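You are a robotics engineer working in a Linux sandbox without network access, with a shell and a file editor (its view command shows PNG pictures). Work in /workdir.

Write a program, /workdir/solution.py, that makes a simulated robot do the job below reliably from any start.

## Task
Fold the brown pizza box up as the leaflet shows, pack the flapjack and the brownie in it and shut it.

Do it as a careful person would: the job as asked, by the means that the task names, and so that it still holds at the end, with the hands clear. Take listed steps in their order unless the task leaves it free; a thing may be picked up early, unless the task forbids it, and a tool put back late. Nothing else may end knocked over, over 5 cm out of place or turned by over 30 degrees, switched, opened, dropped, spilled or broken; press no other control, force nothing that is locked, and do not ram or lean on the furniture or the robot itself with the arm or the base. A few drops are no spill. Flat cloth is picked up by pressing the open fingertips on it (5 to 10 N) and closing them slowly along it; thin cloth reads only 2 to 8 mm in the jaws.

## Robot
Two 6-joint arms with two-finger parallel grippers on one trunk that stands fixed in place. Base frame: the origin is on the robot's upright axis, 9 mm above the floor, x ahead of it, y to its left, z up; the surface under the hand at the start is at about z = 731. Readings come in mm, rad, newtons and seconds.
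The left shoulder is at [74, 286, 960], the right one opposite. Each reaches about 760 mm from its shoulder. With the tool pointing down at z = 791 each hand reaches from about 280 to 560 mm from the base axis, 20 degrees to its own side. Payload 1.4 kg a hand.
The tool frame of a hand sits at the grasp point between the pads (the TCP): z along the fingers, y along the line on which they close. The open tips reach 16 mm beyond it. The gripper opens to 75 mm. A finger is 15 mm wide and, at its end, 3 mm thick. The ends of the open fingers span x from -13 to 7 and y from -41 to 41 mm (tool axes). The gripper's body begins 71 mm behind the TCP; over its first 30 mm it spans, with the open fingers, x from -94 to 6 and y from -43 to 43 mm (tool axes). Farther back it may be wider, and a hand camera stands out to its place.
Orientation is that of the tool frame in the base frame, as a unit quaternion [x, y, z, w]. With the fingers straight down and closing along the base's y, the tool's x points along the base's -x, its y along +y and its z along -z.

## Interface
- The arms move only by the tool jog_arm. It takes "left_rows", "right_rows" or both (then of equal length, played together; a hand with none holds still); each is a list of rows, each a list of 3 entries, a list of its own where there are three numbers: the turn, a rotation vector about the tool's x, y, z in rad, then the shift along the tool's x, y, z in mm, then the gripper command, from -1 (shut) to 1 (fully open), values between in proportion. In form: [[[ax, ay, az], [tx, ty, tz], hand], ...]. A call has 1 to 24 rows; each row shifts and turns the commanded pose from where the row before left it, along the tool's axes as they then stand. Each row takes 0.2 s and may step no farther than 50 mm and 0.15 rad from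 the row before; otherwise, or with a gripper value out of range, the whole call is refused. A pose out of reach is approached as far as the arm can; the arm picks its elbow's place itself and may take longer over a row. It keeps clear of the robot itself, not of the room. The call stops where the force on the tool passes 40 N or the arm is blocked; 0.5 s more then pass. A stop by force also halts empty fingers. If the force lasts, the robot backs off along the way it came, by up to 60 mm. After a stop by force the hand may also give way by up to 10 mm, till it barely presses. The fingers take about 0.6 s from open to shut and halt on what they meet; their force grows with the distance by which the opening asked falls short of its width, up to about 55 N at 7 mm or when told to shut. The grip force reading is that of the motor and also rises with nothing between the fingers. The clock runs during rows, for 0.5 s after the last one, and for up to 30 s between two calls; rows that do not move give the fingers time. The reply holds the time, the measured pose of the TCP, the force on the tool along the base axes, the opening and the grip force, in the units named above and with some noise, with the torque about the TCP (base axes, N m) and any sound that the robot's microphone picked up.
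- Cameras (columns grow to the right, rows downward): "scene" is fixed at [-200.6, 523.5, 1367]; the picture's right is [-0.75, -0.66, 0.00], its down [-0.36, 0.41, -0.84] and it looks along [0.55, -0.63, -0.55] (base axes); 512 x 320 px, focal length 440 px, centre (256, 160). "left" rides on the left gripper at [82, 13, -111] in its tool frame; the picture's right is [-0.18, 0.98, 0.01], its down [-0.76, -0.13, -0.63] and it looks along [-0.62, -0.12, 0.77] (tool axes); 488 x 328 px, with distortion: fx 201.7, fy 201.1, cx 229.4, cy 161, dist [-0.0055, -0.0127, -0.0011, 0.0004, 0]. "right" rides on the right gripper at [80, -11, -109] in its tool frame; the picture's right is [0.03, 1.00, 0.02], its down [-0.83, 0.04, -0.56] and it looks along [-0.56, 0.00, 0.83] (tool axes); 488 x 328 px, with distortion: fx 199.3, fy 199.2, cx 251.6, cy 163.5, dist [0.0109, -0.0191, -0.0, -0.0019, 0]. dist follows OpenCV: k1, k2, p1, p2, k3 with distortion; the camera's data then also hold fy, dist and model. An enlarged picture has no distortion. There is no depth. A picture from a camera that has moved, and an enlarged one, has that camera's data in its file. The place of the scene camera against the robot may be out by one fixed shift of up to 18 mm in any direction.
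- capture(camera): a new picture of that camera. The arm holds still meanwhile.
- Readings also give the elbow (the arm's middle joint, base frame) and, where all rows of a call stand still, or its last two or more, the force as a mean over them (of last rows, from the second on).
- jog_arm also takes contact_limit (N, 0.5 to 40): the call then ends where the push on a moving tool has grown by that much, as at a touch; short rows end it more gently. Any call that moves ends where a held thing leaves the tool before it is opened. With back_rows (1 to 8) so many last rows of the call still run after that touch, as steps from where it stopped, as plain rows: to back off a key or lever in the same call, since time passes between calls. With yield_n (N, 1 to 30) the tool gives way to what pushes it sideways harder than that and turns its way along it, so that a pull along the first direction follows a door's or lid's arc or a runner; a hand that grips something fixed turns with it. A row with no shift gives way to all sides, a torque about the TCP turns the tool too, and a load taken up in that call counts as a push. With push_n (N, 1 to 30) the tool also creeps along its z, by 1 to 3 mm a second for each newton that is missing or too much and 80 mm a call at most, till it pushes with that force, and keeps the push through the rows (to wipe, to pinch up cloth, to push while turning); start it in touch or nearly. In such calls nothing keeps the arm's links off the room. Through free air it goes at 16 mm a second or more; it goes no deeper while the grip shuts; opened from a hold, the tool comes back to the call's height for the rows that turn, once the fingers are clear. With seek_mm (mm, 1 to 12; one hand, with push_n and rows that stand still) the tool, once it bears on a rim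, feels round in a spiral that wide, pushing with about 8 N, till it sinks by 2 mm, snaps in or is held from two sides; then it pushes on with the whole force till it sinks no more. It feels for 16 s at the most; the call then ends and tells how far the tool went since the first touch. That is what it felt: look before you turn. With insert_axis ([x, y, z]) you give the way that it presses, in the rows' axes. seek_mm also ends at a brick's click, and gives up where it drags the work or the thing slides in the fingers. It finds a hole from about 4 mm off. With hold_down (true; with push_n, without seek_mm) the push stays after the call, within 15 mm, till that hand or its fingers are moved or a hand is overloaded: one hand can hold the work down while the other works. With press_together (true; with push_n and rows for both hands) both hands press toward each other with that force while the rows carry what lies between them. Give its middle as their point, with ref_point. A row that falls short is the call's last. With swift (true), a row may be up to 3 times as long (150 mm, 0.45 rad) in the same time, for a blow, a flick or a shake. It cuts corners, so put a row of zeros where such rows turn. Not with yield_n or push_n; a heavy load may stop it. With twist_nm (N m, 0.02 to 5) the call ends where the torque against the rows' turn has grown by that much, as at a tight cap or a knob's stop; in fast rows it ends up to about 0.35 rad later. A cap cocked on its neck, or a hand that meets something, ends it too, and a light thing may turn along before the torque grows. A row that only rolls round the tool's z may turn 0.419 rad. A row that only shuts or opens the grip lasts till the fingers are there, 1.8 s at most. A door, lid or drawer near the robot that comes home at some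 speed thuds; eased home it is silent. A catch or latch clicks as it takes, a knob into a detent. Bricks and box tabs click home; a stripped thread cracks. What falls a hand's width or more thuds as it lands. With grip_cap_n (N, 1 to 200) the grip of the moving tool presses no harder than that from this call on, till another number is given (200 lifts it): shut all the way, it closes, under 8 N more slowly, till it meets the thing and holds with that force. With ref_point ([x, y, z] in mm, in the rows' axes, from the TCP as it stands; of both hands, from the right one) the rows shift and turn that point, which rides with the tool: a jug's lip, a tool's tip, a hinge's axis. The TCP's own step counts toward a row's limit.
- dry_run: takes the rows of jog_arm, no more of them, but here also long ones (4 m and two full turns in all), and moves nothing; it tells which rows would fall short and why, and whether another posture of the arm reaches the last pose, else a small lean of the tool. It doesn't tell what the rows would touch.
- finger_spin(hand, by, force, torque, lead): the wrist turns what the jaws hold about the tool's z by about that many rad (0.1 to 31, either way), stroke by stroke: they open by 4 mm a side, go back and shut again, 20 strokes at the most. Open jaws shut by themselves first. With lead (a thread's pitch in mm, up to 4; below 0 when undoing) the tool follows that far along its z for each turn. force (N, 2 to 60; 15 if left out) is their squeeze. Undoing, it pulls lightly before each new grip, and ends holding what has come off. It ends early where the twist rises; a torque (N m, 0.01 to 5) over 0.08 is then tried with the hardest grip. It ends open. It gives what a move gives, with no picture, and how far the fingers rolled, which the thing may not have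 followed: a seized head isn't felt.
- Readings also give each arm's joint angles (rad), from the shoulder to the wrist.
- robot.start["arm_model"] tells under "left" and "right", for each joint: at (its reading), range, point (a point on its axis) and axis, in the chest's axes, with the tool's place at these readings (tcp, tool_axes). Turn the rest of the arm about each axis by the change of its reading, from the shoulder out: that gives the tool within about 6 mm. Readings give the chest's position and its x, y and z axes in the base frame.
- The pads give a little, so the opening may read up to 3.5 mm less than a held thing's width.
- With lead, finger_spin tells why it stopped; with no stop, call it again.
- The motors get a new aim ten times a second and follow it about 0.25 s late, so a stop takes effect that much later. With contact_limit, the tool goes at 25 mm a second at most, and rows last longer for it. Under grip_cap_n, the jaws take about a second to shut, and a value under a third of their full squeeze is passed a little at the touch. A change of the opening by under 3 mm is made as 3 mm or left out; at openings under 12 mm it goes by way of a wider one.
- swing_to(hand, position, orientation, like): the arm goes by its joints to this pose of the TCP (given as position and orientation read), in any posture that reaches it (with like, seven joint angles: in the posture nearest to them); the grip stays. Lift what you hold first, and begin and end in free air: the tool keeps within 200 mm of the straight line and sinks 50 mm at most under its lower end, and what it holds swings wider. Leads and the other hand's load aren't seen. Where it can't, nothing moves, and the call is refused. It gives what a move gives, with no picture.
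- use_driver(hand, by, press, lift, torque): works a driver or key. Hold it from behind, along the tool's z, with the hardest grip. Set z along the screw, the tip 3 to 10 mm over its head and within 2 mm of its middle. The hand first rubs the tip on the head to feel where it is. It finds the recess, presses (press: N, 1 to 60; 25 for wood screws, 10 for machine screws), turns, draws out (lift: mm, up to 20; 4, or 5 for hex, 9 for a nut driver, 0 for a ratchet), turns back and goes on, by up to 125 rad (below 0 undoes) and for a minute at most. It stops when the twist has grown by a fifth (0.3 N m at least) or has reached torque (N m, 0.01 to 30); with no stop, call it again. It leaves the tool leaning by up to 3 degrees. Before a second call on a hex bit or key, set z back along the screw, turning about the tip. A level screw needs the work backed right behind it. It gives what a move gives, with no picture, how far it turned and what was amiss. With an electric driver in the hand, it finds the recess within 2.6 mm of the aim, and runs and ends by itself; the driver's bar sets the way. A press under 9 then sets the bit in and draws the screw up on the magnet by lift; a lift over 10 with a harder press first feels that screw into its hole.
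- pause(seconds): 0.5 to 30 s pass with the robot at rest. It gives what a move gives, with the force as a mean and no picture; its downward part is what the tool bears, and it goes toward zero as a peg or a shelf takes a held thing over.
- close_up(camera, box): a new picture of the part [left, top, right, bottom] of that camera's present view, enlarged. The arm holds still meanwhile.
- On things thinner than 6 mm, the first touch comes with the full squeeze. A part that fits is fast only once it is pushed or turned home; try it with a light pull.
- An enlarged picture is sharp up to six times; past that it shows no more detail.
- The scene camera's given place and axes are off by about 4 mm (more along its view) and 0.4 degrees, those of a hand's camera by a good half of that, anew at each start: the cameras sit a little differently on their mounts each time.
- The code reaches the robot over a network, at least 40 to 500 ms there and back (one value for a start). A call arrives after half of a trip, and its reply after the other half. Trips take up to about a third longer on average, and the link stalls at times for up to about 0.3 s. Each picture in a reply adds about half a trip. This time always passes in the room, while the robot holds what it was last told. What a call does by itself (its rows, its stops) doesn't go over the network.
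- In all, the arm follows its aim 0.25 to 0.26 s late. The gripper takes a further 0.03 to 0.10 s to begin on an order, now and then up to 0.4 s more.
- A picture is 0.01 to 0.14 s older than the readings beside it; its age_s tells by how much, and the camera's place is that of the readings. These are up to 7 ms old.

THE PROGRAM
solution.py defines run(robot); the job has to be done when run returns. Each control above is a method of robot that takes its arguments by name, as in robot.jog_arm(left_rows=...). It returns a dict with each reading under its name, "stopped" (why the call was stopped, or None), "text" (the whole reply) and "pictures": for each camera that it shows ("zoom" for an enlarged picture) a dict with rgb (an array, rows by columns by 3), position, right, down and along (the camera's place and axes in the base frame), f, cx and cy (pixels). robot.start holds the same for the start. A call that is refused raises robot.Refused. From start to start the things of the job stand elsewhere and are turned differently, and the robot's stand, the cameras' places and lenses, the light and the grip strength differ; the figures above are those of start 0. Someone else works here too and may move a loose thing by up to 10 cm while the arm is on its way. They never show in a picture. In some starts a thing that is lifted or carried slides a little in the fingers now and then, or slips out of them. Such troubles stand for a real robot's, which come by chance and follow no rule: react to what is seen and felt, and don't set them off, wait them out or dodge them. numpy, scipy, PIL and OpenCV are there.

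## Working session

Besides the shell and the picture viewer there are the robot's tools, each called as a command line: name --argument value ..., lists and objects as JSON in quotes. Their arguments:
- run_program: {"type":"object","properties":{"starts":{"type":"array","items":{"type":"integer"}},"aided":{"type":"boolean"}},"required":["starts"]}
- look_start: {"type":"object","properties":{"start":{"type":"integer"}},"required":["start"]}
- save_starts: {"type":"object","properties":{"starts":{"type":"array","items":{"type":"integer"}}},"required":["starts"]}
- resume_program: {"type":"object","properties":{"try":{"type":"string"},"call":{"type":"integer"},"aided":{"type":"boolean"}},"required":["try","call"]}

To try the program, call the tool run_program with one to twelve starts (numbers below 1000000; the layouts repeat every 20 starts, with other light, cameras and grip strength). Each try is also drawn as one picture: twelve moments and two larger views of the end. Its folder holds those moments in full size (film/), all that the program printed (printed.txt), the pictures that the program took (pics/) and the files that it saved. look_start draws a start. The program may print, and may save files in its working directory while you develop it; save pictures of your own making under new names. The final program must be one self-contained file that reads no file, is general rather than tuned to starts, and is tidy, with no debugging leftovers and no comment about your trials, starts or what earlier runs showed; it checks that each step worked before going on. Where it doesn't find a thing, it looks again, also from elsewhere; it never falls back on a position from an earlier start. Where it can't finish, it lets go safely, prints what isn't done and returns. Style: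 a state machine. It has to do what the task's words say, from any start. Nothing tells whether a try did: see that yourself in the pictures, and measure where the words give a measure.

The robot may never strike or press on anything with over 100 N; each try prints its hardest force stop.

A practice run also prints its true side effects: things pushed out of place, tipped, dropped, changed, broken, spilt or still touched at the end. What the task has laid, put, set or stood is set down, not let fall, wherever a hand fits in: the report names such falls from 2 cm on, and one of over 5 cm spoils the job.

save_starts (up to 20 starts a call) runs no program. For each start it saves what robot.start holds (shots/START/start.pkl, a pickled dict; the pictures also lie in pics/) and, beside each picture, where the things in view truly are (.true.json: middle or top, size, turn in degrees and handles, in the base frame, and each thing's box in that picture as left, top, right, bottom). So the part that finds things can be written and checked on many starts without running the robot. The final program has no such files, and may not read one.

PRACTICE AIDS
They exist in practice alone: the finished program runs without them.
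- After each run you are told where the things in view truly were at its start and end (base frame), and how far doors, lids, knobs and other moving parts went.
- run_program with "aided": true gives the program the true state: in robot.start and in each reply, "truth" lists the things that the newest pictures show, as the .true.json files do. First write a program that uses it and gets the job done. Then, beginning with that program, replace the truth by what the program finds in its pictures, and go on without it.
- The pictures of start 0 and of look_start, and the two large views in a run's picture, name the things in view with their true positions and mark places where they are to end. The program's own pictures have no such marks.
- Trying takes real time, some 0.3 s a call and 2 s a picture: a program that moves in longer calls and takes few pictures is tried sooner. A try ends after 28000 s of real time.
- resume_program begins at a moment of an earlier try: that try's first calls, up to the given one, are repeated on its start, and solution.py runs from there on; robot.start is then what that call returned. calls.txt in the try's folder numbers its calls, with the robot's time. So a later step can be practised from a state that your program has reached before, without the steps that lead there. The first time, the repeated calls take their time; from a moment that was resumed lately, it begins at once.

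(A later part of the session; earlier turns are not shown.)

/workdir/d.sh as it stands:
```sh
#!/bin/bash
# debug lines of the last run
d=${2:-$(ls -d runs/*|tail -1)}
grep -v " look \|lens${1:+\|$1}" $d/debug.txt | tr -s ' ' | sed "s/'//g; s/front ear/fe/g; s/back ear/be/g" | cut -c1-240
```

```bash
cd /workdir; ls; ls dev; wc -l dev/*.py; cat dev/e11.py
```

```text
__pycache__
build.py
d.sh
dev
mock.py
my
pics
runs
shots
show.py
solution.py
start0
a1.py
a2.py
a3.py
a4.py
a5.py
a6.py
a7.py
a8.py
arm.py
box.py
clear.py
dbg.py
e1.py
e10.py
e11.py
e2.py
e3.py
e4.py
e5.py
e6.py
e7.py
e8.py
e9.py
fold.py
fric.py
kin.py
lags.py
lib0.py
rig.py
see.py
truth.py
viz.py
    17 dev/a1.py
    24 dev/a2.py
    30 dev/a3.py
    17 dev/a4.py
    20 dev/a5.py
    15 dev/a6.py
    12 dev/a7.py
    24 dev/a8.py
   154 dev/arm.py
    73 dev/box.py
    55 dev/clear.py
   129 dev/dbg.py
    21 dev/e1.py
    29 dev/e10.py
    53 dev/e11.py
    31 dev/e2.py
    23 dev/e3.py
    26 dev/e4.py
    20 dev/e5.py
    55 dev/e6.py
    47 dev/e7.py
    19 dev/e8.py
    57 dev/e9.py
   305 dev/fold.py
    40 dev/fric.py
   112 dev/kin.py
    10 dev/lags.py
    41 dev/lib0.py
   310 dev/rig.py
   180 dev/see.py
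    20 dev/truth.py
    14 dev/viz.py
  1983 total
def lid_point(st,back,lid,v,z=0.0,panel='lid'):
    T=inverse(st.axes())@st.rig.box()@panel_frames({**st.rig.angles,'back':back,'lid':lid})[panel]
    return apply(T,(0,v,z))[:2]
def s_lift(rig):
    L,R=rig.arms; see('back','lid','flap','wing+','wing-'); arm=R
    def at(s,a,w=1.5,z=20):
        way=s.way((w/2-0.5,z),-1,w); T=rig.box()@panel_frames({'lid':a})['lid']
        return Way(T@inverse(rig.box())@way.pose,w,step=10,touch=None if a else ('wing+',))
    keep=rig.angles; rig.angles={**keep,'back':90,'lid':25}
    plan=lambda o:[Way(pressing_pose(rig,*o),50,-18*UP,touch=())]
    hold=plan(rig.choose(L,plan,pressing_options(L,[(0,12)])))[0]; rig.angles=keep
    press_down(rig,L,hold)
    st=rig.choose(R,lambda s:[at(s,0,20,85),at(s,0,20),at(s,46)],stances(rig,'wing+',(-15,10)))
    rig.hover(R,at(st,0,20),first=False)
    rig.go(R,at(st,0,20,45),grip_cap_n=200); rig.trim(R,1.5); rig.go(R,at(st,0,20),at(st,0),rest=3); tell(rig,'grip',R)
    rig.go(R,*[at(st,a) for a in (12,24,35,46)]); tell(rig,'up',R)
    rig.go(R,at(st,32),at(st,18),at(st,18,20),at(st,18,20,60)); sense(rig,{'back':0,'lid':14})
def s_back(rig):
    L,R=rig.arms; see('back','lid','flap','back ear+','back ear-'); arm=R
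    l0=rig.angles['lid']; keep=rig.angles; rig.angles={**keep,'back':90,'lid':20}
    st=rig.choose(R,lambda s:[s.leading((240,70)),s.leading((230,12)),s.leading((50,5)),s.leading(on_panel(40,92),(-8,0))],[FrontStance(rig,'back',0,t,f,l) for l in (54,50) for t in TILTS for f in (1,-1)])
    rig.angles=keep; rig.travel(R,R.joints_for(st.leading((240,70)).pose),1)
    under=lambda d,a:(48,0)+polar(d,a)
    rig.go(R,st.leading((235,14),step=15),st.leading((195,14),step=12),*[st.leading(under(d,a),step=15) for d,a in ((145,25),(135,45),(110,62),(25,62))]); rig.trim(R,1.5); tell(rig,'under',R)
    rig.go(R,st.way((56,0),st.lean,1,(0,-3),step=5),st.way((51,0),st.lean,1,(-6,-2),step=4)); tell(rig,'wedge',R); snap(rig,(0,-140,30),150)
    angles=[10,22,36,50,64,78,92]
    rig.follow(R,[st.leading(polar(50,a)+(0,3) if a<30 else on_panel(44,a)) for a in angles],map(st.swing_axes,angles),(2,1,-2),(10,6,2),(4,6,0))
    tell(rig,'top',R); snap(rig,(0,-100,80),300)
    rig.go(R,st.leading(polar(44,60),step=8),st.leading((70,35),step=12))
    rig.lift_off(L); sense(rig,{'back':48,'lid':12})
def s_shut(rig):
    L,R=rig.arms; see('back','lid','flap','wing+','wing-'); arm=R
    def stop(o): return [o.leading((14,32)),o.leading((14,85))]
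    rig.angles.update(back=90,lid=60)
    o=rig.choose(L,stop,[FrontStance(rig,'front',0,t,f,38) for t in TILTS for f in (1,-1)])
    rig.angles.update(back=36,lid=23)
    rig.hover(L,stop(o)[0],first=False); rig.go(L,stop(o)[0]); rig.trim(L,2); tell(rig,'hold',L)
    rig.angles.update(back=90,lid=90)
    st=rig.choose(R,lambda s:[s.way((70,33),58,75),s.way((2,36),58,75),s.way((2,36),10,75,(-6,-10))],stances(rig,'back',(0,)))
    rig.go(L,o.leading((1,32),(-1,0)))
    rig.go(R,st.way((110,30),58,30,step=10),st.way((110,30),58,75,step=10),st.way((45,30),58,75,step=8))
    for a in (55,70,82,92):
        rig.go(R,st.way(on_panel(37,a),58,75,polar(a/18,a+90))); tell(rig,'b %d'%a,R)
    snap(rig,(0,0,50),220)
    for lean in (48,38,30,24,19,15,11,8):
        rig.go(R,st.way((1,37),lean,75,(-6,0))); debug(lean,watch(rig))
    snap(rig,(0,0,50),220)
    for F in (4,8):
        w=st.way((1,37),8,75,(-6,-F)); rig.go(R,Way(w.pose,75,w.push[:3],5,st.finger(75,-1))); tell(rig,'F %d'%F,R)
    snap(rig,(0,0,50),220)
    for _ in range(20*bool(_DBG['robot'])): r=rig.robot.pause(seconds=30); debug(r['left_wrist_force'],r['right_wrist_force'],watch(rig))
    rig.go(R,st.way((1,37),8,75,(-3,0)),st.way((1,37),25,75,(-3,0))); tell(rig,'lid free',R); rig.go(R,st.way((60,60),25,75,step=5),st.way((120,60),25,75,step=10)); tell(rig,'free',R); rig.lift_off(L); sense(rig)
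STEPS=[0]*9+[s_lift,s_back,s_shut]
```

resume_program --try "046_start9" --call 476 --aided true

```text
start 9: the program ran to its end; ended at 1802 s after 51 calls; force stops 0; side effects: none; picture: runs/048_start9/film.png
truly, at the start (base frame, mm): brown pizza box middle [367.0, -165.0, 742.0], turned 173.0 degrees; flapjack middle [423.0, 169.0, 761.0], turned 75.0 degrees; brown pizza box inside top [367.0, -167.0, 744.0], turned 173.0 degrees; brownie middle [338.0, 215.0, 761.0], turned -106.0 degrees; brown pizza box right side middle [257.0, -151.0, 742.0], turned to 0.0 degrees (shut 90.0, open 0.0); brown pizza box right front ear middle [272.0, -35.0, 742.0], turned to -0.0 degrees (shut 90.0, open 0.0); brown pizza box front wall middle [382.0, -50.0, 742.0], turned to -0.0 degrees (shut 90.0, open 0.0); brown pizza box right back ear middle [243.0, -265.0, 742.0], turned to 0.0 degrees (shut 90.0, open 0.0); brown pizza box back wall middle [353.0, -280.0, 742.0], turned to -0.0 degrees (shut 90.0, open 0.0); brown pizza box wall top middle [385.0, -23.0, 742.0], turned to -0.0 degrees (shut 90.0, open 0.0); brown pizza box inner wall middle [388.0, 4.0, 742.0], turned to 0.0 degrees (shut 90.0, open 0.0); brown pizza box left side middle [477.0, -179.0, 742.0], turned to 0.0 degrees (shut 90.0, open 0.0); brown pizza box left front ear middle [492.0, -62.0, 742.0], turned to -0.0 degrees (shut 90.0, open 0.0); brown pizza box left back ear middle [462.0, -293.0, 742.0], turned to 0.0 degrees (shut 90.0, open 0.0); brown pizza box right lid wing middle [239.0, -380.0, 742.0], turned to 0.0 degrees (shut 90.0, open 0.0); brown pizza box lid middle [339.0, -389.0, 742.0], turned to 0.0 degrees (shut 90.0, open 0.0)
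truly, at the end (base frame, mm): brown pizza box middle [359.0, -89.0, 742.0], turned 178.0 degrees; brown pizza box inside top [359.0, -91.0, 744.0], turned 178.0 degrees; brownie middle [338.0, 215.0, 761.0], turned -106.0 degrees; brown pizza box wall top middle [362.0, -1.0, 791.0], turned to 84.4 degrees (shut 90.0, open 0.0); brown pizza box front wall middle [362.0, 3.0, 767.0], turned to 89.4 degrees (shut 90.0, open 0.0); brown pizza box inner wall middle [362.0, -5.0, 768.0], turned to 94.7 degrees (shut 90.0, open 0.0); brown pizza box right front ear middle [305.0, 1.0, 767.0], turned to 89.6 degrees (shut 90.0, open 0.0); brown pizza box lid middle [357.0, -178.0, 862.0], turned to 58.0 degrees (shut 90.0, open 0.0); brown pizza box back wall middle [356.0, -195.0, 762.0], turned to 53.3 degrees (shut 90.0, open 0.0); brown pizza box right back ear middle [297.0, -177.0, 767.0], turned to 86.8 degrees (shut 90.0, open 0.0); brown pizza box left back ear middle [416.0, -180.0, 767.0], turned to 88.2 degrees (shut 90.0, open 0.0); brown pizza box right lid wing middle [275.0, -157.0, 858.0], turned to 90.2 degrees (shut 90.0, open 0.0); brown pizza box left lid wing middle [439.0, -162.0, 858.0], turned to 90.1 degrees (shut 90.0, open 0.0); brown pizza box left side middle [446.0, -92.0, 767.0], turned to 89.5 degrees (shut 90.0, open 0.0); brown pizza box right side middle [273.0, -87.0, 767.0], turned to 89.5 degrees (shut 90.0, open 0.0); tray bake board middle [384.0, 174.0, 746.0], turned -115.0 degrees
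truly, parts that move: brown pizza box right side turns from 90 (shut) to 0 (open) degrees: 0 at the start, 0 to 89.5 on the way, 89.5 at the end; brown pizza box right front ear turns from 90 (shut) to 0 (open) degrees: -0 at the start, -0 to 89.6 on the way, 89.6 at the end; brown pizza box front wall turns from 90 (shut) to 0 (open) degrees: -0 at the start, -0 to 90.5 on the way, 89.4 at the end; brown pizza box right back ear turns from 90 (shut) to 0 (open) degrees: 0 at the start, 0 to 90 on the way, 86.8 at the end; brown pizza box back wall turns from 90 (shut) to 0 (open) degrees: -0 at the start, -0 to 90.5 on the way, 53.3 at the end; brown pizza box wall top turns from 90 (shut) to 0 (open) degrees: -0 at the start, -0 to 84.7 on the way, 84.4 at the end; brown pizza box inner wall turns from 90 (shut) to 0 (open) degrees: 0 at the start, 0 to 94.7 on the way, 94.7 at the end; brown pizza box left side turns from 90 (shut) to 0 (open) degrees: 0 at the start, 0 to 89.5 on the way, 89.5 at the end
```

```bash
cd /workdir; ./d.sh 'choose' | sed 's/fe.: [0-9]*,* *//g;s/\(top\|inner\|front\|side.\): [0-9]*,* *//g;s/ lag.*//'
```

```text
[477] sn001 
[477] box [-18.6 69. 0.1] 5.1 tilt 0 {lid: 23, back: 36, wing+: 91, wing-: 91, be-: 84, be+: 90, flap: 104}
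[484] hold box [-18.6 69. 0.1] 5.1 tilt 0 {lid: 23, back: 36, wing+: 91, wing-: 91, be-: 84, be+: 90, flap: 104, } tip [ 0.5 110. 31.3] err [ 0.5 1.6 -0.4] F [ 6.1 -1.2 -0.9]
[487] b 55 box [-19.2 70.3 1.7] 4.8 tilt 1 {back: 82, lid: 36, be-: 89, be+: 90, wing-: 91, wing+: 91, flap: 104} tip [ -3.8 -91.6 67.1] err [-3.9 2.5 4.4] F [ 5.2 -5.1 -3.6]
[488] b 70 box [-19.2 71.8 6.8] 4.7 tilt 3 {back: 85, lid: 36, be-: 89, be+: 90, wing-: 91, wing+: 91, flap: 104} tip [ -3.2 -80.9 74. ] err [-3.3 4.7 6.5] F [ 3.1 -4.8 -3.3]
[489] b 82 box [-19.4 71.9 7.6] 4.5 tilt 4 {back: 88, lid: 36, be-: 89, be+: 90, wing-: 91, wing+: 91, flap: 104} tip [ -3.3 -74. 74.6] err [-3.4 4.3 5. ] F [ 4. -3.8 -2.6]
[490] b 92 box [-18.3 72.2 0.6] 5.1 tilt 0 {back: 90, lid: 32, be-: 90, be+: 90, wing-: 91, wing+: 91, flap: 104} tip [ -0.9 -70.1 74.6] err [-1. 1.7 4.3] F [ 5.3 -7.4 -3.4]
[491] sn002 
[492] 48 90 43 104 91 91 g0.0
[493] 38 90 54 104 91 91 g0.0
[494] 30 90 62 104 91 91 g0.1
[495] 24 90 69 104 91 91 g0.1
[496] 19 90 74 104 91 91 g0.0
[497] 15 90 78 104 91 91 g0.1
[498] 11 90 83 103 91 91 g0.0
[499] 8 90 86 103 91 91 g0.0
[500] sn003 
[501] F 4 box [-17.5 75.6 0.3] 5.5 tilt 0 {flap: 103, back: 90, lid: 90, be-: 90, be+: 90, wing-: 91, wing+: 91, } tip [ 0.2 -48.8 44. ] err [0.1 6.6 1.9] F [-4.9 -5.2 5.4]
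[502] F 8 box [-17.6 75.6 0.3] 5.5 tilt 0 {flap: 103, back: 90, lid: 92, be-: 90, be+: 90, wing-: 91, wing+: 91, } tip [ 0.4 -49.2 41. ] err [ 0.3 6.2 -1.2] F [-3.6 -5.9 7.1]
[503] sn004 
[504] [-5.7, 4.4, 3.0] [-3.1, -5.4, 7.4] 90 92 103 91 91 g0.0
[505] [-4.8, 4.7, 2.5] [-3.1, -4.4, 7.9] 90 92 103 91 91 g0.0
[506] [-6.0, 4.0, 2.3] [-3.8, -5.7, 8.0] 90 92 103 90 90 g0.2
[507] [-5.8, 4.6, 2.6] [-3.0, -5.6, 8.1] 90 92 103 90 90 g0.1
[508] [-4.1, 4.9, 2.1] [-3.8, -6.0, 8.1] 90 92 103 90 90 g0.1
[509] [-5.7, 5.3, 2.6] [-3.1, -4.5, 7.4] 90 92 103 90 90 g0.0
[510] [-4.7, 4.9, 2.6] [-3.3, -5.7, 8.2] 90 92 103 90 90 g0.1
[511] [-5.2, 5.1, 2.6] [-3.7, -5.5, 8.9] 90 92 103 90 90 g0.1
[512] [-5.3, 4.8, 2.8] [-3.5, -5.3, 7.6] 90 92 103 90 90 g0.2
[513] [-5.3, 4.5, 2.6] [-4.6, -5.5, 9.0] 90 92 103 90 90 g0.8
[514] [-6.1, 4.8, 2.3] [-3.0, -4.8, 7.6] 90 92 103 90 90 g0.1
[515] [-6.2, 4.5, 3.0] [-3.4, -5.1, 8.2] 90 92 103 90 90 g0.3
[516] [-6.3, 4.4, 3.7] [-2.7, -5.0, 7.4] 90 92 103 90 90 g0.3
[517] [-5.2, 5.0, 2.5] [-3.2, -5.3, 8.3] 90 92 103 90 90 g0.1
[518] [-6.1, 3.8, 1.9] [-3.8, -4.3, 8.8] 90 92 103 90 90 g0.3
[519] [-4.8, 5.5, 2.9] [-3.6, -5.0, 7.9] 90 92 103 90 90 g0.3
[520] [-5.2, 4.9, 3.2] [-3.3, -5.2, 8.0] 90 92 103 90 90 g0.2
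[521] [-5.4, 5.3, 2.1] [-3.6, -5.7, 8.9] 90 92 103 90 90 g0.1
[522] [-5.0, 5.4, 2.7] [-3.3, -5.1, 7.5] 90 92 103 90 90 g0.5
[523] [-4.8, 6.0, 3.4] [-2.5, -4.6, 7.6] 90 92 103 90 90 g0.0
[524] lid free box [-17.2 75. 0.7] 5.4 tilt 0 {flap: 103, back: 86, lid: 80, be-: 89, be+: 90, wing-: 90, wing+: 90, } tip [ 1.3 -56.5 51.9] err [ 1.2 2.1 -0.9] F [ 5.3 0.7 -2.7]
[525] free box [-17.3 74.2 0.2] 5.4 tilt 0 {lid: 58, back: 53, be-: 87, be+: 88, wing-: 90, wing+: 90} tip [ -0.4 -180.8 74. ] err [-0.5 -3.3 -1.8] F [-6.3 2.1 0.8]
[526] box [-17.3 74.2 0.2] 5.4 tilt 0 {lid: 58, back: 53, be-: 87, be+: 88, wing-: 90, wing+: 90, }
[527] sn005 
[527] checkpoint s_shut call 527
```

```bash
cd /workdir; cat dev/box.py; cat dev/e9.py; cat dev/e10.py
```

```text
from kin import *  #DEV

# The blank, in mm, lying flat: u runs across it, v toward its front, from the middle of its floor.
CARD = 3.0
SIDE_U, SIDE_END = 86.5, 134.5
FLOOR_V, EAR_V = 91.5, 88.3
TOP_V, INNER_V, INNER_END = 139.5, 146.5, 192.0
LID_V, FLAP_V, FLAP_END = -139.7, -313.0, -352.6
WING_U, WING_END = 82.4, 121.9


def across(*corners):
    """Outline that is symmetric across the blank, from its corners on the +u side."""
    return list(corners) + [(-u, v) for u, v in reversed(corners)]


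def blank_panels():
    """name: (parent, point on the crease, direction from the crease into the panel, outline)."""
    panels = {
        "floor": (None, None, None, across((SIDE_U, -FLOOR_V), (SIDE_U, FLOOR_V))),
        "front": ("floor", (0, FLOOR_V), (0, 1), across((SIDE_U, FLOOR_V), (87.8, 97), (87.8, TOP_V))),
        "top": ("front", (0, TOP_V), (0, 1), across((83.5, TOP_V), (83.5, INNER_V))),
        "inner": ("top", (0, INNER_V), (0, 1), across(
            (83.5, INNER_V), (80, INNER_END), (64.5, INNER_END), (63.5, 195), (31.5, 195), (30.5, INNER_END))),
        "back": ("floor", (0, -FLOOR_V), (0, -1), across((SIDE_U, -FLOOR_V), (SIDE_U, LID_V))),
        "lid": ("back", (0, LID_V), (0, -1), across((WING_U, LID_V), (WING_U, FLAP_V))),
        "flap": ("lid", (0, FLAP_V), (0, -1), across((77, FLAP_V), (65.5, FLAP_END))),
    }
    for tag, s in (("+", 1), ("-", -1)):
        def mirrored(*corners):
            return [(s * u, v) for u, v in corners]
        panels["side" + tag] = ("floor", (s * SIDE_U, 0), (s, 0), mirrored(
            (SIDE_U, -EAR_V), (SIDE_END, -EAR_V), (SIDE_END, EAR_V), (SIDE_U, EAR_V)))
        panels["front ear" + tag] = ("side" + tag, (s * 111, EAR_V), (0, 1), mirrored(
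            (90, EAR_V), (90, 147.5), (122.5, 147.5), (132.6, 128), (132.6, EAR_V)))
        panels["back ear" + tag] = ("side" + tag, (s * 111, -EAR_V), (0, -1), mirrored(
            (90, -EAR_V), (90, -143.3), (122.5, -143.3), (132.6, -124), (132.6, -EAR_V)))
        panels["wing" + tag] = ("lid", (s * WING_U, -240), (s, 0), mirrored(
            (WING_U, -146.5), (90.5, -148), (100, -154.5), (108, -165), (WING_END, -190), (WING_END, -291),
            (WING_U, -306)))
    return panels


PANELS = blank_panels()
CREASES = [name for name in PANELS if name != "floor"]


def panel_frames(angles):
    """Where each panel of the flat blank goes when the creases stand at these angles (degrees)."""
    frames = {"floor": np.eye(4)}
    for name in CREASES:
        parent, point, (du, dv), _ = PANELS[name]
        hinge = about(np.array([*point, CARD / 2]), (dv, -du, 0), np.radians(angles.get(name, 0.0)))
        frames[name] = frames[parent] @ hinge
    return frames


def camera_frame(picture):
    axes = np.array([picture["right"], picture["down"], picture["along"]]).T
    return frame(Rotation.from_matrix(axes).as_matrix(), picture["position"])


def to_pixels(picture, points):
    """Pixel columns and rows of points that are given in the camera's own axes."""
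    xy = points[..., :2] / np.maximum(points[..., 2:], 1.0)
    if picture.get("dist") is not None:
        k1, k2, p1, p2, k3 = picture["dist"]
        x, y = xy[..., 0], xy[..., 1]
        r2 = np.minimum(x * x + y * y, 2.6)
        gain = 1 + r2 * (k1 + r2 * (k2 + r2 * k3))
        xy = np.stack([x * gain + 2 * p1 * x * y + p2 * (r2 + 2 * x * x),
                       y * gain + p1 * (r2 + 2 * y * y) + 2 * p2 * x * y], -1)
    return xy * [picture["f"], picture.get("fy", picture["f"])] + [picture["cx"] - 0.5, picture["cy"] - 0.5]
def sense(rig,guess={},G=None,tag=''):
    rig.angles.update(guess)
    if not _DBG['robot']: return
    sync(rig); rig.angles.update({n:x['now'] for n,x in truth_of(rig.robot.log[-1][2]).items() if 'now' in x}); tell(rig,tag)
def see(*n): _DBG['watch']=n
def pry(rig,n,alongs):
    for k in range(4):
        pry_up(rig,rig.right,n,alongs); sense(rig,{n:17})
        if rig.angles[n]>(5 if n=='inner' else 13): return
    raise Trouble('pry')
def s_far(rig):
    L,R=rig.arms; see('side+','front ear+')
    pry(rig,'side+',(0,-30,30))
    bend_over(rig,R,'side+',(-30,-55),147,[(-45,60)],1); sense(rig,{'side+':80}); rig.travel(L,PARKED)
def s_near(rig):
    L,R=rig.arms; see('side-','front ear-')
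    drag_blank(rig,R,(400,rig.places[-1][1],0),[(0,-50)]); sense(rig)
    pry(rig,'side-',(0,-30,30))
    bend_over(rig,R,'side-',(-30,-55),147,[(25,60),(0,75)],4); sense(rig,{'side-':80}); rig.travel(L,PARKED)
def s_ears(rig):
    L,R=rig.arms
    drag_blank(rig,R,(355,-150,0),[(0,-30)]); sense(rig)
    for arm,e,v in ((R,'back',55),(L,'front',-55)):
      for k in '+-':
        n=e+' ear'+k; see(n,'side'+k)
        tuck_ear(rig,arm,n,145,[(0,v)]); sense(rig,{n:80})
def s_front(rig):
    L,R=rig.arms; rig.travel(L,PARKED); see('front','top','inner','side+','side-','front ear+','front ear-')
    pry(rig,'inner',(0,))
    raise_front(rig,L); sense(rig,{'front':60,'top':20,'inner':20})
def s_roll(rig):
    L,R=rig.arms; see('front','top','inner','side+','side-','front ear+','front ear-')
    roll_inner(rig,L); sense(rig)
    if rig.angles['top']<70: raise Trouble('no lock')
def s_wingfar(rig):
    L,R=rig.arms; see('wing+','lid','back'); rig.travel(L,PARKED)
    drag_blank(rig,R,(368,-90,0),[(0,-70)]); sense(rig)
    pry(rig,'wing+',(0,-20))
    bend_over(rig,R,'wing+',(25,0),163,[(-45,-195),(-45,-175)]); sense(rig,{'wing+':90})
def s_wingnear(rig):
    L,R=rig.arms; see('wing-','lid','back'); rig.travel(L,PARKED)
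    pry(rig,'wing-',(0,-20))
    bend_over(rig,R,'wing-',(25,0,-20),163,[(35,-180),(15,-170)]); sense(rig,{'wing-':90})
def s_flap(rig):
    L,R=rig.arms; see('flap','lid','back'); rig.travel(L,PARKED)
    pry(rig,'flap',(0,))
    bend_over(rig,R,'flap',(0,25),170,[(-35,-200),(-35,-185)],1); sense(rig,{'flap':90})
STEPS=[s_far,s_near,s_ears,s_front,s_roll,s_wingfar,s_wingnear,s_flap][:4]
def main(robot):
    rig=restore()
    if rig is None:
        rig=aided_setup(robot); rig.play({rig.left:rig.left.sweep(PARK)}); save(rig,'cal')
    snap(rig,(0,-80,0),330); sense(rig)
    for i in range(getattr(rig,'done',0),len(STEPS)):
        try: STEPS[i](rig)
        except Trouble as e: debug('!',str(e)[-300:]); snap(rig,(0,-80,0),330); break
        snap(rig,(0,-80,0),330); rig.done=i+1; save(rig,STEPS[i].__name__)
HEEL=np.array([-94.,0,-71])
def s_lock(rig):
    L,R=rig.arms; see('front','top','inner','side+','front ear+'); arm=L
    rig.travel(L,PARKED)
    drag_blank(rig,R,(355,-90,0),[(0,-30)]); sense(rig)
    st=take_front_stance(rig,L,60,-55)
    touch = st.on_edge([rig.angles[name] for name in FRONT], 10)
    rig.go(arm, st.leading(touch + (10, 0), step=12), grip_cap_n=200); rig.trim(arm,1.5)
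    shapes=[(70,26,26),(78,33,35),(81,39,46),(82,44,58),(83,46,74),(85,48,89),(88,52,104)]
    def rolling(shape):
        place=st.on_edge(shape,10); return st.leading(place,width=max(1,(12-place[0])/cos(st.lean)))
    n=rig.follow(arm, [rolling(s) for s in shapes],[st.swing_axes(sum(s)) for s in shapes], (1, 0, -2), (18, 2.5, 2), (3, 0.5, 0))
    if n<7: raise Trouble('jam')
    rig.go(arm,st.way((6, 17), 8, 22, (0, -1), step=3)); tell(rig,'pre',arm)
    if _DBG['robot'] and ang(rig,'top')+ang(rig,'inner')<135: raise Trouble('jam')
    rig.go(arm, st.way((1.5, 15), 0, 10, (-1, 0), opening=9), rest=4); tell(rig,'grip',arm)
    rig.lift_off(R)
    for st.tilt in (15,20,23,26,28):
        rig.go(arm,st.way((1.5,12),0,10,opening=9)); tell(rig,'tilt %d'%st.tilt,arm); debug(apply(inverse(rig.box())@arm.pose(),HEEL))
    w=st.way((1.5,12),0,10,opening=9)
    snap(rig,(0,70,50),150)
    for F in (5,10,15,20,25,30):
        rig.go(arm,Way(w.pose,9,-F*UP,5,HEEL)); tell(rig,'F %d'%F,arm); debug(apply(inverse(rig.box())@arm.pose(),HEEL))
    snap(rig,(0,70,50),150)
    rig.go(arm,w); st.tilt=5
    rig.go(arm, st.way((1.5,15),0,10,opening=9), st.way((8, 20), 0, 24), rest=3)
    rig.lift_off(L); sense(rig)
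    if rig.angles['top']<70: raise Trouble('no lock')
STEPS=[0]*5+[s_lock,s_wingfar,s_wingnear,s_flap]
```

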